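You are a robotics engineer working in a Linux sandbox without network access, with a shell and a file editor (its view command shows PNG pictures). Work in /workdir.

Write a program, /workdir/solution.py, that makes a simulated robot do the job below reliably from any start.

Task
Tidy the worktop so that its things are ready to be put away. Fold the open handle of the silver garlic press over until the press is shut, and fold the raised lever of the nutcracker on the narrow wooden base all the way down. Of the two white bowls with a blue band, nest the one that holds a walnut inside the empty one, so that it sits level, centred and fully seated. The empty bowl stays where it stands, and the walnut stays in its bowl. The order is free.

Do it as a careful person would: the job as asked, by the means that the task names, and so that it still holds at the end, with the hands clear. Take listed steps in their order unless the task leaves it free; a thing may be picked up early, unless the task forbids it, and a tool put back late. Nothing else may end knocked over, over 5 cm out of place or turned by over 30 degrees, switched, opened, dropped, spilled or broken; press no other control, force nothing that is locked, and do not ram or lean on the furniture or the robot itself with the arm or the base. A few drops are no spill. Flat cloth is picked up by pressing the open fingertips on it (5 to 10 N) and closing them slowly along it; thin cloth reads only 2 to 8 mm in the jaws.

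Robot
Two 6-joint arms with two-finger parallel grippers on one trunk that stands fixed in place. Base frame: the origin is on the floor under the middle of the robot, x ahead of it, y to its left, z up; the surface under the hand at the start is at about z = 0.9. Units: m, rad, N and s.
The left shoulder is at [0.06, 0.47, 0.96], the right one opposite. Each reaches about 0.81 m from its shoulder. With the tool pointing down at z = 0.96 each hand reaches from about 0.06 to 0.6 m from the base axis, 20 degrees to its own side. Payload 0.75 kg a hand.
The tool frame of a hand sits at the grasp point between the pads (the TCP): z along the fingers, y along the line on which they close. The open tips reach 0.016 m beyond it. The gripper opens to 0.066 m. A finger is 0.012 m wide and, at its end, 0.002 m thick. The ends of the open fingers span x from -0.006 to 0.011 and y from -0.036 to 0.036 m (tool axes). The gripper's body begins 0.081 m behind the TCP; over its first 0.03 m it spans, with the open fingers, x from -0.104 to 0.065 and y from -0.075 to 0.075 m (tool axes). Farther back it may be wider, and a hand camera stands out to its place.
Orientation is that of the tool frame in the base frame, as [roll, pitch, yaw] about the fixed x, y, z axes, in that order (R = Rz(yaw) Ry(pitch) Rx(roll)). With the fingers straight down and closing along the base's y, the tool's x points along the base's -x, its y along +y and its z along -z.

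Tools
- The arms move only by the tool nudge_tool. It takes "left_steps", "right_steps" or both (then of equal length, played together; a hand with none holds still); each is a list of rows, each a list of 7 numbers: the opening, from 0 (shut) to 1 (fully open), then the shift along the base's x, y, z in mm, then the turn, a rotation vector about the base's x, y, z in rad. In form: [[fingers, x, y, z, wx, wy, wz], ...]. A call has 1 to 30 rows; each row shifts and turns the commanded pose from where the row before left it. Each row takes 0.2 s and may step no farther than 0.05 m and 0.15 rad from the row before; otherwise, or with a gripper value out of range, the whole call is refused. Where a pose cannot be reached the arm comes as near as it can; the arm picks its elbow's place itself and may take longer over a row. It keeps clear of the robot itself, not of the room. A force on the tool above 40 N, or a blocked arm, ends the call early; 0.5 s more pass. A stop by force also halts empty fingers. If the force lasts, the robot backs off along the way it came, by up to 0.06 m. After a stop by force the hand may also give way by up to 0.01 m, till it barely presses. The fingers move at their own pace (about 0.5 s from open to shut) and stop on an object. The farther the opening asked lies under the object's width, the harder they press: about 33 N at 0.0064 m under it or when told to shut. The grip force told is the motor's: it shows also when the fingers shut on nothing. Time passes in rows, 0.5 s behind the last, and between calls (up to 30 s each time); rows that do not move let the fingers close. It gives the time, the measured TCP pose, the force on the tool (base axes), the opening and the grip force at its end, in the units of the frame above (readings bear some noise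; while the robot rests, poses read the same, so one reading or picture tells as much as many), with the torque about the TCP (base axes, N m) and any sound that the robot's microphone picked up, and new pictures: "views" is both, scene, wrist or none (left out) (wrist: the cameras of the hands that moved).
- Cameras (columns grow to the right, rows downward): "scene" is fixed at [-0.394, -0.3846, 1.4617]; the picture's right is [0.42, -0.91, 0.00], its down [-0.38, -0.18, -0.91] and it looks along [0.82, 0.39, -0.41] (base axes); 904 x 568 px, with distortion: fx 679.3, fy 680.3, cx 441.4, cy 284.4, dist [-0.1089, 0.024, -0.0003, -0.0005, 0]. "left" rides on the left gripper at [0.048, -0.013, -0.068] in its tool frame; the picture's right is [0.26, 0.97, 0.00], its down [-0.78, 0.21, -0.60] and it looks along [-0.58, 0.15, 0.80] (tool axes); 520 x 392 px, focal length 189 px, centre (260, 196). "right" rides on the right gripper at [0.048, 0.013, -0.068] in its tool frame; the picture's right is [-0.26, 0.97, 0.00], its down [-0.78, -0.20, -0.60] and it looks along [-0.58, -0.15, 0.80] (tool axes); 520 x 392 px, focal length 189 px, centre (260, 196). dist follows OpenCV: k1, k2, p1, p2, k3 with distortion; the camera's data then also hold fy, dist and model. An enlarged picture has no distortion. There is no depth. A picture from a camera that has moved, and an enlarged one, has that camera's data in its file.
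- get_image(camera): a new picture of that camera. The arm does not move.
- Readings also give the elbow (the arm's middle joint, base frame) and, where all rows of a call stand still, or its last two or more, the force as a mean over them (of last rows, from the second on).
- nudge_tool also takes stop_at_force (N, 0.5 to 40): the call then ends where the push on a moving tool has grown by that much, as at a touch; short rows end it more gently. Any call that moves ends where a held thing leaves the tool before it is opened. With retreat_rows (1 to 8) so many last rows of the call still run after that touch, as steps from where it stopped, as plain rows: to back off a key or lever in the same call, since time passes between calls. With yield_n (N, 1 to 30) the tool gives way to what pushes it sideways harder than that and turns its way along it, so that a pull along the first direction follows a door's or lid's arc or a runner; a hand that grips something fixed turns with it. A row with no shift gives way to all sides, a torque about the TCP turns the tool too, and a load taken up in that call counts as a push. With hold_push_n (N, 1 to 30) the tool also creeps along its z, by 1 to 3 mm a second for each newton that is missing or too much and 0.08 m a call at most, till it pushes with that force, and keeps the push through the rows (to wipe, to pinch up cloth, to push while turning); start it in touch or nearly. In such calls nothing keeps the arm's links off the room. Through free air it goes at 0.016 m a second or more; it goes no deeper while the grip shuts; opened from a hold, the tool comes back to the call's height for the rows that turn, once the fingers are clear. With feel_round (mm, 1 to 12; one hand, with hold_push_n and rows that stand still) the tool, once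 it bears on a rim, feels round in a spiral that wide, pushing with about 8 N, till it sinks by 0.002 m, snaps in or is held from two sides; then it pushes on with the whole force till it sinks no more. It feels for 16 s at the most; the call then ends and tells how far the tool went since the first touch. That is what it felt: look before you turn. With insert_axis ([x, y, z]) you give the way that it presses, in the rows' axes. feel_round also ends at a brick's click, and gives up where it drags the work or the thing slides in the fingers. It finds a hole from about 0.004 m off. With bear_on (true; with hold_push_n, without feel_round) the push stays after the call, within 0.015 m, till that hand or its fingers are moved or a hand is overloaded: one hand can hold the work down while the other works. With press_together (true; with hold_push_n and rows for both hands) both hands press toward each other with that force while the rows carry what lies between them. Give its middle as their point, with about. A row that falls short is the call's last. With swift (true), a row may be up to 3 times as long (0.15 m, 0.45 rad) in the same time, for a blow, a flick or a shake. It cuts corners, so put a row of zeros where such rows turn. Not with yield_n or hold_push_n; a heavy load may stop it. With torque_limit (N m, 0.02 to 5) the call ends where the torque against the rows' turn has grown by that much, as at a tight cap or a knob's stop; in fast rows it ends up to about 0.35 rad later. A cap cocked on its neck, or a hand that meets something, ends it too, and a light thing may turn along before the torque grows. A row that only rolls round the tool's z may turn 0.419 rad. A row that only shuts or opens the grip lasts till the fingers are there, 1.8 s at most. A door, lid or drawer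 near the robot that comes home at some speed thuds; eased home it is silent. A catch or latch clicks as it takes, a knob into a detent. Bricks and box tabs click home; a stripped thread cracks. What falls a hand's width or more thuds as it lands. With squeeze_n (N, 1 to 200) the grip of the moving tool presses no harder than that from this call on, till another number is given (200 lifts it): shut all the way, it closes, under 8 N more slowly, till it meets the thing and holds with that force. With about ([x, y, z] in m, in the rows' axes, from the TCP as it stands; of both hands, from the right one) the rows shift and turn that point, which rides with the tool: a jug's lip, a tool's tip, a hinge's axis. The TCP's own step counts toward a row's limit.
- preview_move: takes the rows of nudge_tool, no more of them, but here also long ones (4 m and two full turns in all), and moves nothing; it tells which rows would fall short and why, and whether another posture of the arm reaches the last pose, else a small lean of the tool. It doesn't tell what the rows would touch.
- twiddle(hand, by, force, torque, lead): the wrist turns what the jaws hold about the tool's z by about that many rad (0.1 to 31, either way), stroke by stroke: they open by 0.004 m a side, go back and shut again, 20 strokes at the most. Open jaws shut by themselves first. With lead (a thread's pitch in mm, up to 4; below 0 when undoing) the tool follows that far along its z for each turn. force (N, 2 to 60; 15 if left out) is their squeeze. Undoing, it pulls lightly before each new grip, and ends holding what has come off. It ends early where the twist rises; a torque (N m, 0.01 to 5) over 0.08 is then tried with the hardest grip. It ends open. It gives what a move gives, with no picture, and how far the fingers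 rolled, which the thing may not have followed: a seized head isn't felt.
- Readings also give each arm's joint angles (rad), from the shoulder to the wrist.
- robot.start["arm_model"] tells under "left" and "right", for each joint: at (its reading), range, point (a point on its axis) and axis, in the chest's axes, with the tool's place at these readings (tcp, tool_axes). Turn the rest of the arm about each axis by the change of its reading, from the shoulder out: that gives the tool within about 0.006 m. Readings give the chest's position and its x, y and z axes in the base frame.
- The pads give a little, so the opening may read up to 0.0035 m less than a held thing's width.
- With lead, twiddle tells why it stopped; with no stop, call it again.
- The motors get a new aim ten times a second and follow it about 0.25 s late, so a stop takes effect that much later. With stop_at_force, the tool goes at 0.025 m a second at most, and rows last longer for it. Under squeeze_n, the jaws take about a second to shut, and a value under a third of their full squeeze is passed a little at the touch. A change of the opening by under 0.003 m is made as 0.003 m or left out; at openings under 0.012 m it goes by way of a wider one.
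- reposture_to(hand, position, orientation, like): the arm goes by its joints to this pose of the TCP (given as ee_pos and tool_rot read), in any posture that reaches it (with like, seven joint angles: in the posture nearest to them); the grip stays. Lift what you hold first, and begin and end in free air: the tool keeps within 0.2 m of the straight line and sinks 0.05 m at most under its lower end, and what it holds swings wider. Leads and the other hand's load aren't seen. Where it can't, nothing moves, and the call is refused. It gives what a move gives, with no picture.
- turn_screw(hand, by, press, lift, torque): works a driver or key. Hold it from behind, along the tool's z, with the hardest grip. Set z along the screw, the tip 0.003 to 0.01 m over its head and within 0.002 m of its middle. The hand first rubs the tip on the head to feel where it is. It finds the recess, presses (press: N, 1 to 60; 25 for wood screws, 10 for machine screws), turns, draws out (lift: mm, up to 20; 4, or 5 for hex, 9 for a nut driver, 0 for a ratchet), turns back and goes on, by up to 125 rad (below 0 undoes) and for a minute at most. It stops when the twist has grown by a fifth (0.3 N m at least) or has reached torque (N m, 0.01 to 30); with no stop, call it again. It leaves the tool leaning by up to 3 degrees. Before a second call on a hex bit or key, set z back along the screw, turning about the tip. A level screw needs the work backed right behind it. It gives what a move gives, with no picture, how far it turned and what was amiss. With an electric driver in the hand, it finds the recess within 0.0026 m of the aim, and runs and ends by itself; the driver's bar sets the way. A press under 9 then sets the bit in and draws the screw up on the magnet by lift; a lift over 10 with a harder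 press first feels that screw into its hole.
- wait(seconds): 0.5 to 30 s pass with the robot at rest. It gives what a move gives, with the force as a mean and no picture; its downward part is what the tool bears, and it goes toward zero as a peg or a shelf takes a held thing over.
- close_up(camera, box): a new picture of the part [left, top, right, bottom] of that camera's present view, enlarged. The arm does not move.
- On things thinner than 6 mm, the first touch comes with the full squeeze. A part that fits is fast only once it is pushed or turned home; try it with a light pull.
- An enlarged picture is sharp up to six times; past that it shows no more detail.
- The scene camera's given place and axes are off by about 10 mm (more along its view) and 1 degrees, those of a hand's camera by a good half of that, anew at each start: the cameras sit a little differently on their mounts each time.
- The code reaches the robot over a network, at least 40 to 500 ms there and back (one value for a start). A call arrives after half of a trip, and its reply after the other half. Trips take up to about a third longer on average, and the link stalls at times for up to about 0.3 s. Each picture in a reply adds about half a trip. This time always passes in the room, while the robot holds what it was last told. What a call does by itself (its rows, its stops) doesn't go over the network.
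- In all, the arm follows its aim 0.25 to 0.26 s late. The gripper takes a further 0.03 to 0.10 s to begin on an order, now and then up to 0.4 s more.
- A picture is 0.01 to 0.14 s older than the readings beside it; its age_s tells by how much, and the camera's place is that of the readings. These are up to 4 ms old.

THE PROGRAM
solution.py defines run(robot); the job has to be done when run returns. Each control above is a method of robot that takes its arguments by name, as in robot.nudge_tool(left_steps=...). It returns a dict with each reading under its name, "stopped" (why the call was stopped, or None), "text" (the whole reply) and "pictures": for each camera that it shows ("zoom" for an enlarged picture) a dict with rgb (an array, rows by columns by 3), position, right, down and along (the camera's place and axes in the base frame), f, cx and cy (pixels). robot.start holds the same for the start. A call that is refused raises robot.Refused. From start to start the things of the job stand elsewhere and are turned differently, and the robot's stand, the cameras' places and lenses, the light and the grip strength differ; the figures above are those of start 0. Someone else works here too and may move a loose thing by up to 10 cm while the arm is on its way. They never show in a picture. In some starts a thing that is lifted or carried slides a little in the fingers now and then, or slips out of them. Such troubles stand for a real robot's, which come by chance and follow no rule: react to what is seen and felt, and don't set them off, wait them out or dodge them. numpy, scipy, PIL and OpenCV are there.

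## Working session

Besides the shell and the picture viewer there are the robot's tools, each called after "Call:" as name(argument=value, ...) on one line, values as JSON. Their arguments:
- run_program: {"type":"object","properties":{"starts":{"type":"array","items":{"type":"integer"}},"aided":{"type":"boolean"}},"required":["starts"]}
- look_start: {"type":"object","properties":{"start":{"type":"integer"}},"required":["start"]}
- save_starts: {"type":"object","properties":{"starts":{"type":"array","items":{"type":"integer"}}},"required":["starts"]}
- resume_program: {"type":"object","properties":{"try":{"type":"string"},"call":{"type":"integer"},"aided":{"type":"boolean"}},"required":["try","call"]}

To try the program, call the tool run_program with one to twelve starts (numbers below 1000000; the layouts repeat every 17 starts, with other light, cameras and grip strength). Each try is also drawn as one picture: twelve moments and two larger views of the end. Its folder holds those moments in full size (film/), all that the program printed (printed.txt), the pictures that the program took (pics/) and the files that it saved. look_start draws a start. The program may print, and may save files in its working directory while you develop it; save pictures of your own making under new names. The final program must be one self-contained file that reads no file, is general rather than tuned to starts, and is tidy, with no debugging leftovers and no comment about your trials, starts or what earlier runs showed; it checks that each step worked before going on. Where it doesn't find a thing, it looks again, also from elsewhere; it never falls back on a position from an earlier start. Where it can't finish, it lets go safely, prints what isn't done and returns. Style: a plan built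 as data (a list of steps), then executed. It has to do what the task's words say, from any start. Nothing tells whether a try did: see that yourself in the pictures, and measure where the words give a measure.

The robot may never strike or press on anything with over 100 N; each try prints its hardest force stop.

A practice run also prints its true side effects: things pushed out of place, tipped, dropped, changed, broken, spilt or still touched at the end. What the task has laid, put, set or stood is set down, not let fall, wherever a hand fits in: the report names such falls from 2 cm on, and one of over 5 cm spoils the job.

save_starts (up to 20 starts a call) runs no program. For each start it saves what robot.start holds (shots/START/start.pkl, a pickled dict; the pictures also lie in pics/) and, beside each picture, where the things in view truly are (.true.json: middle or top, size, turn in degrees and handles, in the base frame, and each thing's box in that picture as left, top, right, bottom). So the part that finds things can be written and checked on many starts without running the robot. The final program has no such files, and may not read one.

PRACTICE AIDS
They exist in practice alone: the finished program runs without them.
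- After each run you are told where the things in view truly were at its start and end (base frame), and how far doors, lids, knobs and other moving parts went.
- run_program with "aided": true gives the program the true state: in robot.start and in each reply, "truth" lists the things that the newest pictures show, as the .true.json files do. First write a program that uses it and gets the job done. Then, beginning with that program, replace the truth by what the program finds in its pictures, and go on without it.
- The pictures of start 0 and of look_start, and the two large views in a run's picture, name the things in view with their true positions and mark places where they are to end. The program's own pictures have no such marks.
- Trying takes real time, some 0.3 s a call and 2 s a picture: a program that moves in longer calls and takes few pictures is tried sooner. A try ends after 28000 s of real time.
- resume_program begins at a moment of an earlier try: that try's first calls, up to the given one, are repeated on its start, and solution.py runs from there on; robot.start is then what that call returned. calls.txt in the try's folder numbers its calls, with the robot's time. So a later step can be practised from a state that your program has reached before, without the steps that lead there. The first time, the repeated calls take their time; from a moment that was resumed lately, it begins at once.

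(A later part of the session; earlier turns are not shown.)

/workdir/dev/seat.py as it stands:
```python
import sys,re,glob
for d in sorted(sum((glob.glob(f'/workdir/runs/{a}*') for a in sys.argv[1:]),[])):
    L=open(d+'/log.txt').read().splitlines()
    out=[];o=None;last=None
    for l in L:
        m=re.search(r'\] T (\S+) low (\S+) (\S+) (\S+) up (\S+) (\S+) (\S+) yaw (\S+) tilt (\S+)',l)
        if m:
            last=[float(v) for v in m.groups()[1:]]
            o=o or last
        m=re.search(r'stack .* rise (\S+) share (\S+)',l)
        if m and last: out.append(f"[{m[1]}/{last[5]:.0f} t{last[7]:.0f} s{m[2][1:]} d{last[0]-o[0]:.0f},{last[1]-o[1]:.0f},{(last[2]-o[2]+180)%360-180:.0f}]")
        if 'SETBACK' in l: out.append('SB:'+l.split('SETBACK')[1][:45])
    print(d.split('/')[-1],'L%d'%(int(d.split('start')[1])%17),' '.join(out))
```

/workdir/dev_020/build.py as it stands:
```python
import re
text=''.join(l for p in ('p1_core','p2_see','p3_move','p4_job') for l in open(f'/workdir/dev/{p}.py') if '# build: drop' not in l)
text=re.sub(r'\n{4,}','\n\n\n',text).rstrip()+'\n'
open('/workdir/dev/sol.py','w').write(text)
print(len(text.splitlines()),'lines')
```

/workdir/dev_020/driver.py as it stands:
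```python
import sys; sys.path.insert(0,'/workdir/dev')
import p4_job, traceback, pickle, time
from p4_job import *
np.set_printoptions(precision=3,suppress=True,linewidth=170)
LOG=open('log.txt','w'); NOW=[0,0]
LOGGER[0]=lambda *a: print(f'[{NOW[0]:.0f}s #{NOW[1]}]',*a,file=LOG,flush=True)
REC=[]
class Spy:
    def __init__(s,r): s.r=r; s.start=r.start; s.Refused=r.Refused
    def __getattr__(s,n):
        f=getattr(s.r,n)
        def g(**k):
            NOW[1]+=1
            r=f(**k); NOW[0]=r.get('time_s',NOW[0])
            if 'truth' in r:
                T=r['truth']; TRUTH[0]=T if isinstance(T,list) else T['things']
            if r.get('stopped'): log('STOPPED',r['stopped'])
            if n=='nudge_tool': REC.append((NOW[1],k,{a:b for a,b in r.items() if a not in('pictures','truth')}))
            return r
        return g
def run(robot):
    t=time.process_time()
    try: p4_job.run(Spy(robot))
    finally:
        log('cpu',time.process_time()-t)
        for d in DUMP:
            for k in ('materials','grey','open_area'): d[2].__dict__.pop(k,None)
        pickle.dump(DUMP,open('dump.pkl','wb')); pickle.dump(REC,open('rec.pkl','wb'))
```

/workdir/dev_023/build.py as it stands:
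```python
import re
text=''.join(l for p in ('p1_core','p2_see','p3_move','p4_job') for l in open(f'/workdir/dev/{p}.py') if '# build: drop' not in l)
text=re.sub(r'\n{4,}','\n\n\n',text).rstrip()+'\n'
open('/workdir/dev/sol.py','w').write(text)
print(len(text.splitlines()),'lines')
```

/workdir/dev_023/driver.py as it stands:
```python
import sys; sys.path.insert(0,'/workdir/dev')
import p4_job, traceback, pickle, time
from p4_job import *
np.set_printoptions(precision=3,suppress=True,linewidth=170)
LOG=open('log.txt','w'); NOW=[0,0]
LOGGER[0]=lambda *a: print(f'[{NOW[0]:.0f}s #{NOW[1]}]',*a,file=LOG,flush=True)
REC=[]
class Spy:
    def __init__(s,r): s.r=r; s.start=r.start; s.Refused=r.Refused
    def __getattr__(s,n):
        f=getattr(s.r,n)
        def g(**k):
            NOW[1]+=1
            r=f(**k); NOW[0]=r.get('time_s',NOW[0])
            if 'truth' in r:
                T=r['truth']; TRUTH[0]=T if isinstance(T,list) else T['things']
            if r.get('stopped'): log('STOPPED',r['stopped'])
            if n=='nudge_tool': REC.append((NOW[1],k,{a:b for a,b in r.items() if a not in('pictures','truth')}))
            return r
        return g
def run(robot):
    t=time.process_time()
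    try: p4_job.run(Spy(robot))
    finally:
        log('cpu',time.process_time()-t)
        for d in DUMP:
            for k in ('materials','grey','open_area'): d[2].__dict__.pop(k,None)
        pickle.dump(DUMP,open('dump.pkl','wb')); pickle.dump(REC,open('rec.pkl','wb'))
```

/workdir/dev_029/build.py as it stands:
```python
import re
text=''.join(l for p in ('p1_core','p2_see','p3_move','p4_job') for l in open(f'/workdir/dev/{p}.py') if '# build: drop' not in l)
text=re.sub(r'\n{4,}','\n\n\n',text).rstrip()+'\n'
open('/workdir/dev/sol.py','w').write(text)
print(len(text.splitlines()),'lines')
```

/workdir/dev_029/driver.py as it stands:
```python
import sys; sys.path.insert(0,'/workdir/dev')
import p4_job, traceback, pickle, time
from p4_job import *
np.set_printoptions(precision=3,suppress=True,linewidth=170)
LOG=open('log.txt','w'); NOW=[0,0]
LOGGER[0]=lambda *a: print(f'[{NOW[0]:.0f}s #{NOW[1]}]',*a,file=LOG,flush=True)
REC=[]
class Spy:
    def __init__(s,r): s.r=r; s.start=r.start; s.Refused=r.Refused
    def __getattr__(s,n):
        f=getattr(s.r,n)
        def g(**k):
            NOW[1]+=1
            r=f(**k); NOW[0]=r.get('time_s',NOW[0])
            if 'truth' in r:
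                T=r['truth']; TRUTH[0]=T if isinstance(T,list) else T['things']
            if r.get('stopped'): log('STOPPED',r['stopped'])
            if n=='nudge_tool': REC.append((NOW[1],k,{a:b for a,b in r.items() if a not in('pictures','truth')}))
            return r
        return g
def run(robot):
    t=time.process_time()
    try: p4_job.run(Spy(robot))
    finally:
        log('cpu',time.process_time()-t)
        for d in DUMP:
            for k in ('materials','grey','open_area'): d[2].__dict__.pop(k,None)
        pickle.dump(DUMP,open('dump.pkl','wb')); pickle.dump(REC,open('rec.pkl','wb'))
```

Call:
run_program(starts=[146,155,148,162,164,154], aided=true)

```text
start 146: the program ran to its end; ended at 365 s after 199 calls; force stops 0; side effects: none; picture: runs/037_start146/film.png
truly, at the start (base frame, m): garlic press handle middle [0.49, -0.006, 0.966], turned to 150.0 degrees (shut 0.0, open 150.0); nutcracker lever middle [0.708, -0.31, 1.105], turned to -79.9 degrees (shut -80.0, open 7.0); bowl middle [0.427, -0.245, 0.935], turned -90.0 degrees; walnut middle [0.426, -0.256, 0.918], turned -91.0 degrees; coffee mill crank middle [0.71, -0.502, 1.103], turned to 0.0 degrees (shut 0.0, open 360.0); lever nutcracker middle [0.63, -0.31, 0.936], turned -90.0 degrees
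truly, at the end (base frame, m): garlic press handle middle [0.49, 0.125, 0.931], turned to -0.0 degrees (shut 0.0, open 150.0); nutcracker lever middle [0.589, -0.31, 0.945], turned to 7.0 degrees (shut -80.0, open 7.0); bowl middle [0.569, -0.055, 0.953], turned -94.0 degrees; coffee mill crank middle [0.71, -0.502, 1.103], turned to 0.0 degrees (shut 0.0, open 360.0); lever nutcracker middle [0.63, -0.31, 0.936], turned -90.0 degrees
truly, parts that move: garlic press handle turns from 0 (shut) to 150 (open) degrees: 150 at the start, -0 to 150 on the way, -0 at the end; nutcracker lever turns from -80 (shut) to 7 (open) degrees: -79.9 at the start, -79.9 to 7 on the way, 7 at the end; coffee mill crank turns from 0 (shut) to 360 (open) degrees: 0 at the start, 0 to 0 on the way, 0 at the end; top linen drawer slides from 0 (shut) to 400 (open) mm: 0 at the start, 0 to 0 on the way, 0 at the end; coffee mill drawer slides from 0 (shut) to 75 (open) mm: 0 at the start, 0 to 0 on the way, 0 at the end; pepper mill top turns from 0 (shut) to 360 (open) degrees: -0 at the start, -0 to -0 on the way, -0 at the end; salt mill top turns from 0 (shut) to 360 (open) degrees: -0 at the start, -0 to -0 on the way, -0 at the end; middle linen drawer slides from 0 (shut) to 400 (open) mm: 0 at the start, 0 to 0 on the way, 0 at the end

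start 155: the program ran to its end; ended at 385 s after 192 calls; force stops 0; side effects: none; picture: runs/037_start155/film.png
truly, at the start (base frame, m): garlic press handle middle [0.44, 0.047, 0.966], turned to 150.0 degrees (shut 0.0, open 150.0); nutcracker lever middle [0.658, -0.257, 1.105], turned to -79.9 degrees (shut -80.0, open 7.0); bowl middle [0.377, -0.192, 0.935], turned -90.0 degrees; coffee mill crank middle [0.66, -0.452, 1.103], turned to 0.0 degrees (shut 0.0, open 360.0); walnut middle [0.376, -0.203, 0.918], turned -91.0 degrees; garlic press middle [0.44, 0.192, 0.914], turned -90.0 degrees; sponge middle [0.48, -0.78, 0.916]; lever nutcracker middle [0.58, -0.257, 0.936], turned -90.0 degrees
truly, at the end (base frame, m): garlic press handle middle [0.438, 0.178, 0.931], turned to -0.0 degrees (shut 0.0, open 150.0); nutcracker lever middle [0.539, -0.257, 0.945], turned to 7.0 degrees (shut -80.0, open 7.0); bowl middle [0.659, -0.045, 0.953], turned -78.0 degrees; coffee mill crank middle [0.66, -0.452, 1.103], turned to 0.0 degrees (shut 0.0, open 360.0); garlic press middle [0.437, 0.192, 0.914], turned -86.0 degrees; lever nutcracker middle [0.58, -0.257, 0.936], turned -90.0 degrees; sponge middle [0.48, -0.78, 0.916]
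truly, parts that move: garlic press handle turns from 0 (shut) to 150 (open) degrees: 150 at the start, -0 to 150 on the way, -0 at the end; nutcracker lever turns from -80 (shut) to 7 (open) degrees: -79.9 at the start, -79.9 to 7 on the way, 7 at the end; coffee mill crank turns from 0 (shut) to 360 (open) degrees: 0 at the start, 0 to 0 on the way, 0 at the end; top linen drawer slides from 0 (shut) to 400 (open) mm: 0 at the start, 0 to 0 on the way, 0 at the end; coffee mill drawer slides from 0 (shut) to 75 (open) mm: 0 at the start, 0 to 0 on the way, 0 at the end; pepper mill top turns from 0 (shut) to 360 (open) degrees: -0 at the start, -0 to -0 on the way, -0 at the end; salt mill top turns from 0 (shut) to 360 (open) degrees: -0 at the start, -0 to -0 on the way, -0 at the end; middle linen drawer slides from 0 (shut) to 400 (open) mm: 0 at the start, 0 to 0 on the way, 0 at the end

start 148: the program ran to its end; ended at 358 s after 190 calls; force stops 0; side effects: none; picture: runs/037_start148/film.png
truly, at the start (base frame, m): garlic press handle middle [0.39, 0.086, 0.966], turned to 150.0 degrees (shut 0.0, open 150.0); nutcracker lever middle [0.608, -0.218, 1.105], turned to -79.9 degrees (shut -80.0, open 7.0); bowl middle [0.327, -0.153, 0.935], turned -90.0 degrees; coffee mill crank middle [0.61, -0.402, 1.103], turned to 0.0 degrees (shut 0.0, open 360.0); garlic press middle [0.39, 0.231, 0.914], turned -90.0 degrees; sponge middle [0.43, -0.73, 0.916]; walnut middle [0.326, -0.164, 0.918], turned -91.0 degrees; kitchen scale tare button middle [0.564, -0.645, 0.919], slid to -0.0 (shut 0.0, open 0.002); lever nutcracker middle [0.53, -0.218, 0.936], turned -90.0 degrees; coffee mill middle [0.68, -0.39, 0.99], turned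 -80.0 degrees; coffee mill drawer middle [0.67, -0.392, 0.929], slid to 0.0 (shut 0.0, open 0.075); orange half middle [0.615, 0.674, 0.931], turned -50.0 degrees; kitchen scale middle [0.65, -0.59, 0.909], turned -90.0 degrees
truly, at the end (base frame, m): garlic press handle middle [0.391, 0.217, 0.931], turned to -0.0 degrees (shut 0.0, open 150.0); nutcracker lever middle [0.489, -0.218, 0.945], turned to 7.0 degrees (shut -80.0, open 7.0); bowl middle [0.575, 0.137, 0.953], turned -76.0 degrees; coffee mill crank middle [0.61, -0.402, 1.103], turned to 0.0 degrees (shut 0.0, open 360.0); garlic press middle [0.392, 0.231, 0.914], turned -91.0 degrees; sponge middle [0.43, -0.73, 0.916]; kitchen scale tare button middle [0.564, -0.645, 0.919], slid to -0.0 (shut 0.0, open 0.002); lever nutcracker middle [0.53, -0.218, 0.936], turned -90.0 degrees; coffee mill middle [0.68, -0.39, 0.99], turned -80.0 degrees; coffee mill drawer middle [0.67, -0.392, 0.929], slid to 0.0 (shut 0.0, open 0.075); kitchen scale middle [0.65, -0.59, 0.909], turned -90.0 degrees
truly, parts that move: garlic press handle turns from 0 (shut) to 150 (open) degrees: 150 at the start, -0 to 150 on the way, -0 at the end; nutcracker lever turns from -80 (shut) to 7 (open) degrees: -79.9 at the start, -79.9 to 7 on the way, 7 at the end; coffee mill crank turns from 0 (shut) to 360 (open) degrees: 0 at the start, 0 to 0 on the way, 0 at the end; kitchen scale tare button slides from 0 (shut) to 2 (open) mm: -0 at the start, -0 to -0 on the way, -0 at the end; coffee mill drawer slides from 0 (shut) to 75 (open) mm: 0 at the start, 0 to 0 on the way, 0 at the end; pepper mill top turns from 0 (shut) to 360 (open) degrees: -0 at the start, -0 to -0 on the way, -0 at the end; salt mill top turns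 from 0 (shut) to 360 (open) degrees: -0 at the start, -0 to -0 on the way, -0 at the end

start 162: the program ran to its end; ended at 366 s after 212 calls; force stops 0; side effects: none; picture: runs/037_start162/film.png
truly, at the start (base frame, m): garlic press handle middle [0.372, 0.134, 0.966], turned to 150.0 degrees (shut 0.0, open 150.0); nutcracker lever middle [0.59, -0.17, 1.105], turned to -79.9 degrees (shut -80.0, open 7.0); bowl middle [0.309, -0.105, 0.935], turned -90.0 degrees; coffee mill crank middle [0.61, -0.402, 1.103], turned to 0.0 degrees (shut 0.0, open 360.0); garlic press middle [0.372, 0.279, 0.914], turned -90.0 degrees; sponge middle [0.43, -0.73, 0.916]; kitchen scale tare button middle [0.564, -0.645, 0.919], slid to -0.0 (shut 0.0, open 0.002); coffee mill middle [0.68, -0.39, 0.99], turned -80.0 degrees; coffee mill drawer middle [0.67, -0.392, 0.929], slid to 0.0 (shut 0.0, open 0.075); lever nutcracker middle [0.512, -0.17, 0.936], turned -90.0 degrees; kitchen scale middle [0.65, -0.59, 0.909], turned -90.0 degrees
truly, at the end (base frame, m): garlic press handle middle [0.374, 0.266, 0.931], turned to -0.0 degrees (shut 0.0, open 150.0); nutcracker lever middle [0.471, -0.17, 0.945], turned to 7.0 degrees (shut -80.0, open 7.0); bowl middle [0.648, 0.068, 0.954], turned -100.0 degrees; coffee mill crank middle [0.61, -0.402, 1.103], turned to 0.0 degrees (shut 0.0, open 360.0); garlic press middle [0.374, 0.279, 0.914], turned -92.0 degrees; sponge middle [0.43, -0.73, 0.916]; kitchen scale tare button middle [0.564, -0.645, 0.919], slid to -0.0 (shut 0.0, open 0.002); coffee mill middle [0.68, -0.39, 0.99], turned -80.0 degrees; coffee mill drawer middle [0.67, -0.392, 0.929], slid to 0.0 (shut 0.0, open 0.075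); lever nutcracker middle [0.512, -0.17, 0.936], turned -90.0 degrees; kitchen scale middle [0.65, -0.59, 0.909], turned -90.0 degrees
truly, parts that move: garlic press handle turns from 0 (shut) to 150 (open) degrees: 150 at the start, -0 to 150 on the way, -0 at the end; nutcracker lever turns from -80 (shut) to 7 (open) degrees: -79.9 at the start, -79.9 to 7 on the way, 7 at the end; coffee mill crank turns from 0 (shut) to 360 (open) degrees: 0 at the start, 0 to 0 on the way, 0 at the end; kitchen scale tare button slides from 0 (shut) to 2 (open) mm: -0 at the start, -0 to -0 on the way, -0 at the end; coffee mill drawer slides from 0 (shut) to 75 (open) mm: 0 at the start, 0 to 0 on the way, 0 at the end; top linen drawer slides from 0 (shut) to 400 (open) mm: 0 at the start, 0 to 0 on the way, 0 at the end

start 164: the program ran to its end; ended at 331 s after 170 calls; force stops 0; side effects: none; picture: runs/037_start164/film.png
truly, at the start (base frame, m): garlic press handle middle [0.39, -0.007, 0.966], turned to 150.0 degrees (shut 0.0, open 150.0); nutcracker lever middle [0.608, -0.311, 1.105], turned to -79.9 degrees (shut -80.0, open 7.0); bowl middle [0.327, -0.246, 0.935], turned -90.0 degrees; coffee mill crank middle [0.61, -0.502, 1.103], turned to 0.0 degrees (shut 0.0, open 360.0); walnut middle [0.326, -0.257, 0.918], turned -91.0 degrees; lever nutcracker middle [0.53, -0.311, 0.936], turned -90.0 degrees; orange half middle [0.615, 0.581, 0.931], turned -50.0 degrees; coffee mill middle [0.68, -0.49, 0.99], turned -80.0 degrees; small beech board middle [0.615, 0.629, 0.906], turned -87.0 degrees; garlic press middle [0.39, 0.138, 0.914], turned -90.0 degrees; coffee mill drawer middle [0.67, -0.492, 0.929], slid to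 0.0 (shut 0.0, open 0.075); orange half middle [0.615, 0.677, 0.931], turned -90.0 degrees
truly, at the end (base frame, m): garlic press handle middle [0.39, 0.125, 0.931], turned to -0.0 degrees (shut 0.0, open 150.0); nutcracker lever middle [0.489, -0.311, 0.945], turned to 7.0 degrees (shut -80.0, open 7.0); bowl middle [0.62, -0.1, 0.953], turned -49.0 degrees; coffee mill crank middle [0.61, -0.502, 1.103], turned to 0.0 degrees (shut 0.0, open 360.0); lever nutcracker middle [0.53, -0.311, 0.936], turned -90.0 degrees; coffee mill middle [0.68, -0.49, 0.99], turned -80.0 degrees; coffee mill drawer middle [0.67, -0.492, 0.929], slid to 0.0 (shut 0.0, open 0.075); garlic press middle [0.39, 0.139, 0.914], turned -89.0 degrees
truly, parts that move: garlic press handle turns from 0 (shut) to 150 (open) degrees: 150 at the start, -0 to 150 on the way, -0 at the end; nutcracker lever turns from -80 (shut) to 7 (open) degrees: -79.9 at the start, -79.9 to 7 on the way, 7 at the end; coffee mill crank turns from 0 (shut) to 360 (open) degrees: 0 at the start, 0 to 0 on the way, 0 at the end; coffee mill drawer slides from 0 (shut) to 75 (open) mm: 0 at the start, 0 to 0 on the way, 0 at the end; pepper mill top turns from 0 (shut) to 360 (open) degrees: -0 at the start, -0 to -0 on the way, -0 at the end; top linen drawer slides from 0 (shut) to 400 (open) mm: 0 at the start, 0 to 0 on the way, 0 at the end

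start 154: the program ran to its end; ended at 367 s after 202 calls; force stops 0; side effects: none; picture: runs/037_start154/film.png
truly, at the start (base frame, m): garlic press handle middle [0.49, -0.012, 0.966], turned to 150.0 degrees (shut 0.0, open 150.0); nutcracker lever middle [0.708, -0.316, 1.105], turned to -79.9 degrees (shut -80.0, open 7.0); bowl middle [0.427, -0.251, 0.935], turned -90.0 degrees; walnut middle [0.426, -0.262, 0.918], turned -91.0 degrees; coffee mill crank middle [0.71, -0.502, 1.103], turned to 0.0 degrees (shut 0.0, open 360.0); lever nutcracker middle [0.63, -0.316, 0.936], turned -90.0 degrees
truly, at the end (base frame, m): garlic press handle middle [0.491, 0.119, 0.931], turned to -0.0 degrees (shut 0.0, open 150.0); nutcracker lever middle [0.589, -0.316, 0.945], turned to 7.0 degrees (shut -80.0, open 7.0); bowl middle [0.659, -0.14, 0.953], turned -92.0 degrees; coffee mill crank middle [0.71, -0.502, 1.103], turned to 0.0 degrees (shut 0.0, open 360.0); lever nutcracker middle [0.63, -0.316, 0.936], turned -90.0 degrees
truly, parts that move: garlic press handle turns from 0 (shut) to 150 (open) degrees: 150 at the start, -0 to 150 on the way, -0 at the end; nutcracker lever turns from -80 (shut) to 7 (open) degrees: -79.9 at the start, -79.9 to 7 on the way, 7 at the end; coffee mill crank turns from 0 (shut) to 360 (open) degrees: 0 at the start, 0 to 0 on the way, 0 at the end; top linen drawer slides from 0 (shut) to 400 (open) mm: 0 at the start, 0 to 0 on the way, 0 at the end; coffee mill drawer slides from 0 (shut) to 75 (open) mm: 0 at the start, 0 to 0 on the way, 0 at the end; pepper mill top turns from 0 (shut) to 360 (open) degrees: -0 at the start, -0 to -0 on the way, -0 at the end; salt mill top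 turns from 0 (shut) to 360 (open) degrees: -0 at the start, -0 to -0 on the way, -0 at the end; middle linen drawer slides from 0 (shut) to 400 (open) mm: 0 at the start, 0 to 0 on the way, 0 at the end
```

```bash
cd /workdir && cp final_v1.py solution.py; python3 dev/seat.py 036 037
```

```text
036_start146 L10 [23.4/23 t0 s.95 d1,2,1] [18.1/18 t0 s.95 d-3,10,17] [17.8/18 t0 s.91 d-3,10,17]
036_start155 L2 [23.6/23 t0 s.94 d0,1,-1] [18.4/18 t0 s.94 d-1,0,-3] [18.3/18 t0 s.65 d-1,0,-3] SB: the one bowl does not show centred in the ot [18.4/18 t0 s.64 d-1,0,-3] SB: the one bowl does not show centred in the ot [16.9/18 t0 s.64 d-1,0,-3] SB: the one bowl does not show centred in the ot [18.4/18 t0 s.69 d-1,0,-3]
036_start333331 L12 [25.3/26 t1 s.92 d1,-1,0] [26.9/27 t1 s.91 d0,-2,-1] [18.5/19 t1 s.94 d-2,-3,-3] [18.7/19 t1 s.87 d-2,-3,-3]
037_start146 L10 [24.4/23 t1 s.97 d0,2,2] [27.4/26 t1 s.97 d0,2,2] [19.6/18 t2 s.96 d-2,1,2] [17.6/18 t0 s.94 d-2,1,2]
037_start148 L12 [25.5/26 t1 s.92 d2,-1,0] [20.9/20 t1 s.94 d1,0,-1] [17.8/18 t0 s.90 d1,0,-1]
037_start154 L1 [34.7/29 t2 s.94 d-1,3,0] [22.7/21 t2 s.97 d-3,6,0] [18.8/17 t2 s.96 d-8,6,6] [18.6/18 t0 s.94 d-7,6,5]
037_start155 L2 [22.3/21 t2 s.93 d0,0,-1] [18.4/19 t2 s.96 d-1,-2,1] [17.5/18 t0 s.78 d-1,-1,1]
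037_start162 L9 [25.2/24 t2 s.94 d2,0,1] [26.9/27 t1 s.97 d3,1,2] [18.9/18 t3 s.94 d1,4,3] [18.6/19 t2 s.91 d2,3,3]
037_start164 L11 [19.5/19 t3 s.99 d0,-3,-5] [17.4/18 t0 s.94 d0,-2,-5]
```

```bash
cd /workdir && python3 dev/build.py && cp dev/sol.py solution.py && cp solution.py final_v2.py && awk 'length>120{print FNR}' solution.py; diff final_v1.py solution.py | grep -c '^[<>]'; grep -n -E "DUMP|TRUTH|INFO|pickle|[^.]log\(" solution.py; python3 -c "import solution; print('ok')"
```

```text
1561 lines
24
ok
```

Call:
run_program(starts=[510,511,512,513,514,515,516,517,518])

```text
start 510: the program ran to its end; ended at 364 s after 170 calls; force stops 0; side effects: none; picture: runs/038_start510/film.png
truly, at the start (base frame, m): garlic press handle middle [0.351, -0.066, 0.966], turned to 150.0 degrees (shut 0.0, open 150.0); nutcracker lever middle [0.569, -0.37, 1.105], turned to -79.9 degrees (shut -80.0, open 7.0); bowl middle [0.287, -0.305, 0.935], turned -90.0 degrees; walnut middle [0.286, -0.316, 0.918], turned -91.0 degrees; lever nutcracker middle [0.491, -0.37, 0.936], turned -90.0 degrees; coffee mill crank middle [0.61, -0.602, 1.103], turned to 0.0 degrees (shut 0.0, open 360.0); orange half middle [0.576, 0.522, 0.931], turned -50.0 degrees; small beech board middle [0.576, 0.57, 0.906], turned -87.0 degrees; orange half middle [0.576, 0.618, 0.931], turned -90.0 degrees; coffee mill middle [0.68, -0.59, 0.99], turned -80.0 degrees
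truly, at the end (base frame, m): garlic press handle middle [0.349, 0.065, 0.931], turned to -0.0 degrees (shut 0.0, open 150.0); nutcracker lever middle [0.45, -0.37, 0.945], turned to 7.0 degrees (shut -80.0, open 7.0); bowl middle [0.631, -0.1, 0.954], turned -44.0 degrees; lever nutcracker middle [0.491, -0.37, 0.936], turned -90.0 degrees; coffee mill crank middle [0.61, -0.602, 1.103], turned to 0.0 degrees (shut 0.0, open 360.0); orange half middle [0.576, 0.522, 0.931], turned -50.0 degrees; small beech board middle [0.576, 0.57, 0.906], turned -87.0 degrees; orange half middle [0.576, 0.618, 0.931], turned -90.0 degrees; coffee mill middle [0.68, -0.59, 0.99], turned -80.0 degrees; coffee mill drawer middle [0.67, -0.592, 0.929], slid to 0.0 (shut 0.0, open 0.075)
truly, parts that move: garlic press handle turns from 0 (shut) to 150 (open) degrees: 150 at the start, -0 to 150 on the way, -0 at the end; nutcracker lever turns from -80 (shut) to 7 (open) degrees: -79.9 at the start, -79.9 to 7 on the way, 7 at the end; coffee mill crank turns from 0 (shut) to 360 (open) degrees: 0 at the start, 0 to 0 on the way, 0 at the end; citrus press lever turns from -75 (shut) to 8 (open) degrees: -74.9 at the start, -74.9 to -74.9 on the way, -74.9 at the end; top linen drawer slides from 0 (shut) to 400 (open) mm: 0 at the start, 0 to 0 on the way, 0 at the end; coffee mill drawer slides from 0 (shut) to 75 (open) mm: 0 at the start, 0 to 0 on the way, 0 at the end

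start 511: the program ran to its end; ended at 334 s after 182 calls; force stops 0; side effects: none; picture: runs/038_start511/film.png
truly, at the start (base frame, m): garlic press handle middle [0.49, -0.012, 0.966], turned to 150.0 degrees (shut 0.0, open 150.0); nutcracker lever middle [0.708, -0.316, 1.105], turned to -79.9 degrees (shut -80.0, open 7.0); bowl middle [0.427, -0.251, 0.935], turned -90.0 degrees; walnut middle [0.426, -0.262, 0.918], turned -91.0 degrees; coffee mill crank middle [0.71, -0.502, 1.103], turned to 0.0 degrees (shut 0.0, open 360.0); lever nutcracker middle [0.63, -0.316, 0.936], turned -90.0 degrees
truly, at the end (base frame, m): garlic press handle middle [0.492, 0.119, 0.931], turned to -0.0 degrees (shut 0.0, open 150.0); nutcracker lever middle [0.589, -0.316, 0.945], turned to 7.0 degrees (shut -80.0, open 7.0); bowl middle [0.666, -0.143, 0.953], turned -96.0 degrees; coffee mill crank middle [0.71, -0.502, 1.103], turned to 0.0 degrees (shut 0.0, open 360.0); lever nutcracker middle [0.63, -0.316, 0.936], turned -90.0 degrees
truly, parts that move: garlic press handle turns from 0 (shut) to 150 (open) degrees: 150 at the start, -0 to 150 on the way, -0 at the end; nutcracker lever turns from -80 (shut) to 7 (open) degrees: -79.9 at the start, -79.9 to 7 on the way, 7 at the end; coffee mill crank turns from 0 (shut) to 360 (open) degrees: 0 at the start, 0 to 0 on the way, 0 at the end; top linen drawer slides from 0 (shut) to 400 (open) mm: 0 at the start, 0 to 0 on the way, 0 at the end; coffee mill drawer slides from 0 (shut) to 75 (open) mm: 0 at the start, 0 to 0 on the way, 0 at the end; pepper mill top turns from 0 (shut) to 360 (open) degrees: -0 at the start, -0 to -0 on the way, -0 at the end; salt mill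 top turns from 0 (shut) to 360 (open) degrees: -0 at the start, -0 to -0 on the way, -0 at the end; middle linen drawer slides from 0 (shut) to 400 (open) mm: 0 at the start, 0 to 0 on the way, 0 at the end

start 512: the program ran to its end; ended at 330 s after 173 calls; force stops 0; side effects: none; picture: runs/038_start512/film.png
truly, at the start (base frame, m): garlic press handle middle [0.44, 0.047, 0.966], turned to 150.0 degrees (shut 0.0, open 150.0); nutcracker lever middle [0.658, -0.257, 1.105], turned to -79.9 degrees (shut -80.0, open 7.0); bowl middle [0.377, -0.192, 0.935], turned -90.0 degrees; coffee mill crank middle [0.66, -0.452, 1.103], turned to 0.0 degrees (shut 0.0, open 360.0); walnut middle [0.376, -0.203, 0.918], turned -91.0 degrees; garlic press middle [0.44, 0.192, 0.914], turned -90.0 degrees; sponge middle [0.48, -0.78, 0.916]; lever nutcracker middle [0.58, -0.257, 0.936], turned -90.0 degrees
truly, at the end (base frame, m): garlic press handle middle [0.439, 0.178, 0.931], turned to -0.0 degrees (shut 0.0, open 150.0); nutcracker lever middle [0.539, -0.257, 0.945], turned to 7.0 degrees (shut -80.0, open 7.0); bowl middle [0.659, -0.044, 0.953], turned -78.0 degrees; coffee mill crank middle [0.66, -0.452, 1.103], turned to 0.0 degrees (shut 0.0, open 360.0); garlic press middle [0.439, 0.192, 0.914], turned -88.0 degrees; lever nutcracker middle [0.58, -0.257, 0.936], turned -90.0 degrees; sponge middle [0.48, -0.78, 0.916]; kitchen scale tare button middle [0.614, -0.695, 0.919], slid to -0.0 (shut 0.0, open 0.002)
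truly, parts that move: garlic press handle turns from 0 (shut) to 150 (open) degrees: 150 at the start, -0 to 150 on the way, -0 at the end; nutcracker lever turns from -80 (shut) to 7 (open) degrees: -79.9 at the start, -79.9 to 7 on the way, 7 at the end; coffee mill crank turns from 0 (shut) to 360 (open) degrees: 0 at the start, 0 to 0 on the way, 0 at the end; top linen drawer slides from 0 (shut) to 400 (open) mm: 0 at the start, 0 to 0 on the way, 0 at the end; coffee mill drawer slides from 0 (shut) to 75 (open) mm: 0 at the start, 0 to 0 on the way, 0 at the end; pepper mill top turns from 0 (shut) to 360 (open) degrees: -0 at the start, -0 to -0 on the way, -0 at the end; salt mill top turns from 0 (shut) to 360 (open) degrees: -0 at the start, -0 to -0 on the way, -0 at the end; kitchen scale tare button slides from 0 (shut) to 2 (open) mm: -0 at the start, -0 to -0 on the way, -0 at the end
Setback in nesting the bowls: the one bowl does not show centred in the other

start 513: the program ran to its end; ended at 438 s after 230 calls; force stops 0; side effects: none; picture: runs/038_start513/film.png
truly, at the start (base frame, m): garlic press handle middle [0.39, 0.0, 0.966], turned to 150.0 degrees (shut 0.0, open 150.0); nutcracker lever middle [0.608, -0.304, 1.105], turned to -79.9 degrees (shut -80.0, open 7.0); bowl middle [0.327, -0.239, 0.935], turned -90.0 degrees; coffee mill crank middle [0.61, -0.502, 1.103], turned to 0.0 degrees (shut 0.0, open 360.0); walnut middle [0.326, -0.25, 0.918], turned -91.0 degrees; lever nutcracker middle [0.53, -0.304, 0.936], turned -90.0 degrees; orange half middle [0.615, 0.588, 0.931], turned -50.0 degrees; coffee mill middle [0.68, -0.49, 0.99], turned -80.0 degrees; garlic press middle [0.39, 0.145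, 0.914], turned -90.0 degrees; small beech board middle [0.615, 0.636, 0.906], turned -87.0 degrees; coffee mill drawer middle [0.67, -0.492, 0.929], slid to 0.0 (shut 0.0, open 0.075); orange half middle [0.615, 0.684, 0.931], turned -90.0 degrees; kitchen scale tare button middle [0.564, -0.745, 0.919], slid to -0.0 (shut 0.0, open 0.002)
truly, at the end (base frame, m): garlic press handle middle [0.389, 0.131, 0.931], turned to -0.0 degrees (shut 0.0, open 150.0); nutcracker lever middle [0.489, -0.304, 0.945], turned to 7.0 degrees (shut -80.0, open 7.0); bowl middle [0.507, 0.046, 0.953], turned -109.0 degrees; coffee mill crank middle [0.61, -0.502, 1.103], turned to 0.0 degrees (shut 0.0, open 360.0); lever nutcracker middle [0.53, -0.304, 0.936], turned -90.0 degrees; coffee mill middle [0.68, -0.49, 0.99], turned -80.0 degrees; garlic press middle [0.389, 0.145, 0.914], turned -88.0 degrees; coffee mill drawer middle [0.67, -0.492, 0.929], slid to 0.0 (shut 0.0, open 0.075)
truly, parts that move: garlic press handle turns from 0 (shut) to 150 (open) degrees: 150 at the start, -0 to 150 on the way, -0 at the end; nutcracker lever turns from -80 (shut) to 7 (open) degrees: -79.9 at the start, -79.9 to 7 on the way, 7 at the end; coffee mill crank turns from 0 (shut) to 360 (open) degrees: 0 at the start, 0 to 0 on the way, 0 at the end; coffee mill drawer slides from 0 (shut) to 75 (open) mm: 0 at the start, 0 to 0 on the way, 0 at the end; kitchen scale tare button slides from 0 (shut) to 2 (open) mm: -0 at the start, -0 to -0 on the way, -0 at the end; pepper mill top turns from 0 (shut) to 360 (open) degrees: -0 at the start, -0 to -0 on the way, -0 at the end; citrus press lever turns from -75 (shut) to 8 (open) degrees: -74.9 at the start, -74.9 to -74.9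 on the way, -74.9 at the end; top linen drawer slides from 0 (shut) to 400 (open) mm: 0 at the start, 0 to 0 on the way, 0 at the end
Setback in nesting the bowls: the bowl with the walnut no longer shows where it was
Setback in nesting the bowls: the bowl with the walnut no longer shows where it was

start 514: the program ran to its end; ended at 384 s after 205 calls; force stops 0; side effects: none; picture: runs/038_start514/film.png
truly, at the start (base frame, m): garlic press handle middle [0.44, 0.027, 0.966], turned to 150.0 degrees (shut 0.0, open 150.0); nutcracker lever middle [0.658, -0.277, 1.105], turned to -79.9 degrees (shut -80.0, open 7.0); bowl middle [0.377, -0.212, 0.935], turned -90.0 degrees; walnut middle [0.376, -0.223, 0.918], turned -91.0 degrees; coffee mill crank middle [0.66, -0.452, 1.103], turned to 0.0 degrees (shut 0.0, open 360.0); lever nutcracker middle [0.58, -0.277, 0.936], turned -90.0 degrees; garlic press middle [0.44, 0.172, 0.914], turned -90.0 degrees; sponge middle [0.48, -0.78, 0.916]
truly, at the end (base frame, m): garlic press handle middle [0.44, 0.158, 0.931], turned to -0.0 degrees (shut 0.0, open 150.0); nutcracker lever middle [0.539, -0.277, 0.945], turned to 7.0 degrees (shut -80.0, open 7.0); bowl middle [0.63, -0.104, 0.954], turned -79.0 degrees; coffee mill crank middle [0.66, -0.452, 1.103], turned to 0.0 degrees (shut 0.0, open 360.0); lever nutcracker middle [0.58, -0.277, 0.936], turned -90.0 degrees; garlic press middle [0.44, 0.172, 0.914], turned -89.0 degrees; sponge middle [0.48, -0.78, 0.916]
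truly, parts that move: garlic press handle turns from 0 (shut) to 150 (open) degrees: 150 at the start, -0 to 150 on the way, -0 at the end; nutcracker lever turns from -80 (shut) to 7 (open) degrees: -79.9 at the start, -79.9 to 7 on the way, 7 at the end; coffee mill crank turns from 0 (shut) to 360 (open) degrees: 0 at the start, 0 to 0 on the way, 0 at the end; top linen drawer slides from 0 (shut) to 400 (open) mm: 0 at the start, 0 to 0 on the way, 0 at the end; coffee mill drawer slides from 0 (shut) to 75 (open) mm: 0 at the start, 0 to 0 on the way, 0 at the end; pepper mill top turns from 0 (shut) to 360 (open) degrees: -0 at the start, -0 to -0 on the way, -0 at the end; salt mill top turns from 0 (shut) to 360 (open) degrees: -0 at the start, -0 to -0 on the way, -0 at the end; middle linen drawer slides from 0 (shut) to 400 (open) mm: 0 at the start, 0 to 0 on the way, 0 at the end

start 515: the program ran to its end; ended at 367 s after 200 calls; force stops 0; side effects: none; picture: runs/038_start515/film.png
truly, at the start (base frame, m): garlic press handle middle [0.39, 0.077, 0.966], turned to 150.0 degrees (shut 0.0, open 150.0); nutcracker lever middle [0.608, -0.227, 1.105], turned to -79.9 degrees (shut -80.0, open 7.0); bowl middle [0.327, -0.162, 0.935], turned -90.0 degrees; coffee mill crank middle [0.61, -0.402, 1.103], turned to 0.0 degrees (shut 0.0, open 360.0); garlic press middle [0.39, 0.222, 0.914], turned -90.0 degrees; sponge middle [0.43, -0.73, 0.916]; walnut middle [0.326, -0.173, 0.918], turned -91.0 degrees; kitchen scale tare button middle [0.564, -0.645, 0.919], slid to -0.0 (shut 0.0, open 0.002); lever nutcracker middle [0.53, -0.227, 0.936], turned -90.0 degrees; coffee mill middle [0.68, -0.39, 0.99], turned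 -80.0 degrees; orange half middle [0.615, 0.665, 0.931], turned -50.0 degrees; coffee mill drawer middle [0.67, -0.392, 0.929], slid to 0.0 (shut 0.0, open 0.075); kitchen scale middle [0.65, -0.59, 0.909], turned -90.0 degrees
truly, at the end (base frame, m): garlic press handle middle [0.39, 0.209, 0.931], turned to -0.0 degrees (shut 0.0, open 150.0); nutcracker lever middle [0.489, -0.227, 0.945], turned to 7.0 degrees (shut -80.0, open 7.0); bowl middle [0.497, -0.008, 0.953], turned -69.0 degrees; coffee mill crank middle [0.61, -0.402, 1.103], turned to 0.0 degrees (shut 0.0, open 360.0); garlic press middle [0.39, 0.222, 0.914], turned -90.0 degrees; sponge middle [0.43, -0.73, 0.916]; kitchen scale tare button middle [0.564, -0.645, 0.919], slid to -0.0 (shut 0.0, open 0.002); lever nutcracker middle [0.53, -0.227, 0.936], turned -90.0 degrees; coffee mill middle [0.68, -0.39, 0.99], turned -80.0 degrees; orange half middle [0.615, 0.665, 0.931], turned -50.0 degrees; kitchen scale middle [0.65, -0.59, 0.909], turned -90.0 degrees; coffee mill drawer middle [0.67, -0.392, 0.929], slid to 0.0 (shut 0.0, open 0.075)
truly, parts that move: garlic press handle turns from 0 (shut) to 150 (open) degrees: 150 at the start, -0 to 150 on the way, -0 at the end; nutcracker lever turns from -80 (shut) to 7 (open) degrees: -79.9 at the start, -79.9 to 7 on the way, 7 at the end; coffee mill crank turns from 0 (shut) to 360 (open) degrees: 0 at the start, 0 to 0 on the way, 0 at the end; kitchen scale tare button slides from 0 (shut) to 2 (open) mm: -0 at the start, -0 to -0 on the way, -0 at the end; coffee mill drawer slides from 0 (shut) to 75 (open) mm: 0 at the start, 0 to 0 on the way, 0 at the end; pepper mill top turns from 0 (shut) to 360 (open) degrees: -0 at the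 start, -0 to -0 on the way, -0 at the end; salt mill top turns from 0 (shut) to 360 (open) degrees: -0 at the start, -0 to -0 on the way, -0 at the end

start 516: the program ran to its end; ended at 460 s after 314 calls; force stops 0; side effects: none; picture: runs/038_start516/film.png
truly, at the start (base frame, m): garlic press handle middle [0.44, 0.155, 0.966], turned to 150.0 degrees (shut 0.0, open 150.0); nutcracker lever middle [0.658, -0.149, 1.105], turned to -79.9 degrees (shut -80.0, open 7.0); bowl middle [0.377, -0.084, 0.935], turned -90.0 degrees; garlic press middle [0.44, 0.3, 0.914], turned -90.0 degrees; sponge middle [0.48, -0.68, 0.916]; coffee mill crank middle [0.66, -0.352, 1.103], turned to 0.0 degrees (shut 0.0, open 360.0); kitchen scale tare button middle [0.614, -0.595, 0.919], slid to -0.0 (shut 0.0, open 0.002)
truly, at the end (base frame, m): garlic press handle middle [0.44, 0.286, 0.931], turned to -0.0 degrees (shut 0.0, open 150.0); nutcracker lever middle [0.539, -0.149, 0.945], turned to 7.0 degrees (shut -80.0, open 7.0); bowl middle [0.586, 0.129, 0.953], turned -73.0 degrees; garlic press middle [0.44, 0.3, 0.914], turned -89.0 degrees; sponge middle [0.48, -0.68, 0.916]; coffee mill crank middle [0.66, -0.352, 1.103], turned to 0.0 degrees (shut 0.0, open 360.0); kitchen scale tare button middle [0.614, -0.595, 0.919], slid to -0.0 (shut 0.0, open 0.002)
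truly, parts that move: garlic press handle turns from 0 (shut) to 150 (open) degrees: 150 at the start, -0 to 150 on the way, -0 at the end; nutcracker lever turns from -80 (shut) to 7 (open) degrees: -79.9 at the start, -79.9 to 7 on the way, 7 at the end; coffee mill crank turns from 0 (shut) to 360 (open) degrees: 0 at the start, 0 to 0 on the way, 0 at the end; kitchen scale tare button slides from 0 (shut) to 2 (open) mm: -0 at the start, -0 to -0 on the way, -0 at the end; top linen drawer slides from 0 (shut) to 400 (open) mm: 0 at the start, 0 to 0 on the way, 0 at the end; coffee mill drawer slides from 0 (shut) to 75 (open) mm: 0 at the start, 0 to 0 on the way, 0 at the end; pepper mill top turns from 0 (shut) to 360 (open) degrees: -0 at the start, -0 to -0 on the way, -0 at the end; salt mill top turns from 0 (shut) to 360 (open) degrees: -0 at the start, -0 to -0 on the way, -0 at the end

start 517: the program ran to its end; ended at 389 s after 169 calls; force stops 0; side effects: none; picture: runs/038_start517/film.png
truly, at the start (base frame, m): garlic press handle middle [0.44, 0.077, 0.966], turned to 150.0 degrees (shut 0.0, open 150.0); nutcracker lever middle [0.658, -0.227, 1.105], turned to -79.9 degrees (shut -80.0, open 7.0); bowl middle [0.377, -0.162, 0.935], turned -90.0 degrees; coffee mill crank middle [0.66, -0.402, 1.103], turned to 0.0 degrees (shut 0.0, open 360.0); garlic press middle [0.44, 0.222, 0.914], turned -90.0 degrees; walnut middle [0.376, -0.173, 0.918], turned -91.0 degrees; sponge middle [0.48, -0.73, 0.916]; kitchen scale tare button middle [0.614, -0.645, 0.919], slid to -0.0 (shut 0.0, open 0.002); lever nutcracker middle [0.58, -0.227, 0.936], turned -90.0 degrees
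truly, at the end (base frame, m): garlic press handle middle [0.441, 0.208, 0.931], turned to -0.0 degrees (shut 0.0, open 150.0); nutcracker lever middle [0.539, -0.227, 0.945], turned to 7.0 degrees (shut -80.0, open 7.0); bowl middle [0.642, 0.148, 0.953], turned -49.0 degrees; coffee mill crank middle [0.66, -0.402, 1.103], turned to 0.0 degrees (shut 0.0, open 360.0); garlic press middle [0.441, 0.222, 0.914], turned -90.0 degrees; sponge middle [0.48, -0.73, 0.916]; lever nutcracker middle [0.58, -0.227, 0.936], turned -90.0 degrees
truly, parts that move: garlic press handle turns from 0 (shut) to 150 (open) degrees: 150 at the start, -0 to 150 on the way, -0 at the end; nutcracker lever turns from -80 (shut) to 7 (open) degrees: -79.9 at the start, -79.9 to 7 on the way, 7 at the end; coffee mill crank turns from 0 (shut) to 360 (open) degrees: 0 at the start, 0 to 0 on the way, 0 at the end; kitchen scale tare button slides from 0 (shut) to 2 (open) mm: -0 at the start, -0 to -0 on the way, -0 at the end; top linen drawer slides from 0 (shut) to 400 (open) mm: 0 at the start, 0 to 0 on the way, 0 at the end; coffee mill drawer slides from 0 (shut) to 75 (open) mm: 0 at the start, 0 to 0 on the way, 0 at the end; pepper mill top turns from 0 (shut) to 360 (open) degrees: -0 at the start, -0 to -0 on the way, -0 at the end; salt mill top turns from 0 (shut) to 360 (open) degrees: -0 at the start, -0 to -0 on the way, -0 at the end

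start 518: the program ran to its end; ended at 310 s after 168 calls; force stops 0; side effects: none; picture: runs/038_start518/film.png
truly, at the start (base frame, m): garlic press handle middle [0.39, 0.084, 0.966], turned to 150.0 degrees (shut 0.0, open 150.0); nutcracker lever middle [0.608, -0.22, 1.105], turned to -79.9 degrees (shut -80.0, open 7.0); bowl middle [0.327, -0.155, 0.935], turned -90.0 degrees; coffee mill crank middle [0.61, -0.402, 1.103], turned to 0.0 degrees (shut 0.0, open 360.0); garlic press middle [0.39, 0.229, 0.914], turned -90.0 degrees; sponge middle [0.43, -0.73, 0.916]; walnut middle [0.326, -0.166, 0.918], turned -91.0 degrees; kitchen scale tare button middle [0.564, -0.645, 0.919], slid to -0.0 (shut 0.0, open 0.002); lever nutcracker middle [0.53, -0.22, 0.936], turned -90.0 degrees; coffee mill middle [0.68, -0.39, 0.99], turned -80.0 degrees; orange half middle [0.615, 0.672, 0.931], turned -50.0 degrees; coffee mill drawer middle [0.67, -0.392, 0.929], slid to 0.0 (shut 0.0, open 0.075); kitchen scale middle [0.65, -0.59, 0.909], turned -90.0 degrees
truly, at the end (base frame, m): garlic press handle middle [0.391, 0.215, 0.931], turned to -0.0 degrees (shut 0.0, open 150.0); nutcracker lever middle [0.489, -0.22, 0.945], turned to 7.0 degrees (shut -80.0, open 7.0); bowl middle [0.509, -0.023, 0.953], turned -87.0 degrees; coffee mill crank middle [0.61, -0.402, 1.103], turned to 0.0 degrees (shut 0.0, open 360.0); garlic press middle [0.391, 0.229, 0.914], turned -91.0 degrees; sponge middle [0.43, -0.73, 0.916]; kitchen scale tare button middle [0.564, -0.645, 0.919], slid to -0.0 (shut 0.0, open 0.002); lever nutcracker middle [0.53, -0.22, 0.936], turned -90.0 degrees; coffee mill middle [0.68, -0.39, 0.99], turned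 -80.0 degrees; coffee mill drawer middle [0.67, -0.392, 0.929], slid to 0.0 (shut 0.0, open 0.075); kitchen scale middle [0.65, -0.59, 0.909], turned -90.0 degrees
truly, parts that move: garlic press handle turns from 0 (shut) to 150 (open) degrees: 150 at the start, -0 to 150 on the way, -0 at the end; nutcracker lever turns from -80 (shut) to 7 (open) degrees: -79.9 at the start, -79.9 to 7 on the way, 7 at the end; coffee mill crank turns from 0 (shut) to 360 (open) degrees: 0 at the start, 0 to 0 on the way, 0 at the end; kitchen scale tare button slides from 0 (shut) to 2 (open) mm: -0 at the start, -0 to -0 on the way, -0 at the end; coffee mill drawer slides from 0 (shut) to 75 (open) mm: 0 at the start, 0 to 0 on the way, 0 at the end; top linen drawer slides from 0 (shut) to 400 (open) mm: 0 at the start, 0 to 0 on the way, 0 at the end; pepper mill top turns from 0 (shut) to 360 (open) degrees: -0 at the start, -0 to -0 on the way, -0 at the end
```

```bash
cd /workdir; python3 - <<'E'
import glob,sys,json
import numpy as np
from PIL import Image, ImageDraw
for n in (513,516):
    print(n,' '.join(p.split('/')[-1][:-4] for p in sorted(glob.glob(f'runs/038_start{n}/pics/*.png')) if int(p.split('/')[-1][:3])>135))
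ps=[p for p in sorted(glob.glob('runs/038_start513/pics/*.png')) if int(p.split('/')[-1][:3])>135][:12]
W,H=260,196
m=Image.new('RGB',(W*6,H*2))
for i,p in enumerate(ps):
    im=Image.open(p).convert('RGB').resize((W,H),Image.LANCZOS)
    ImageDraw.Draw(im).text((4,4),p.split('/')[-1],fill=(255,255,0))
    m.paste(im,(i%6*W,i//6*H))
m.save('/tmp/s513.png')
E
```

```text
513 145_left 147_left 151_right 157_left 158_right 162_right 172_right 177_left 178_right 182_right 193_right 199_left 200_right 204_right 212_left 214_left 216_left 218_left 220_left 222_left 225_left 235_left 238_left 240_left 242_left 244_left 255_left 265_left
516 142_left 144_left 148_right 156_right 157_left 161_left 169_right 172_right 174_right 176_right 178_right 180_right 193_right 196_right 198_right 200_right 202_right 213_right 216_right 218_right 220_right 222_right 236_right 239_right 241_right 243_right 245_right 257_right 260_right 262_right 264_right 267_right 280_right 283_right 285_right 287_right 289_right 300_right 303_right 305_right 307_right 309_right 321_right 324_right 326_right 328_right 330_right 341_right 350_left
```

View /tmp/s513.png

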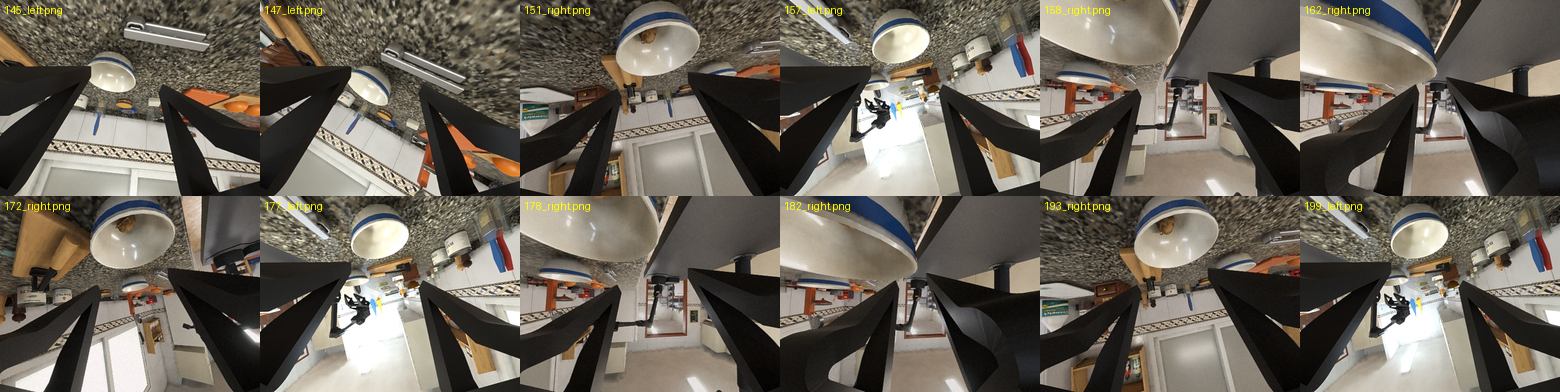

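```bash
cd /workdir && cp dev/driver.py solution.py
```

```text
(no output)
```

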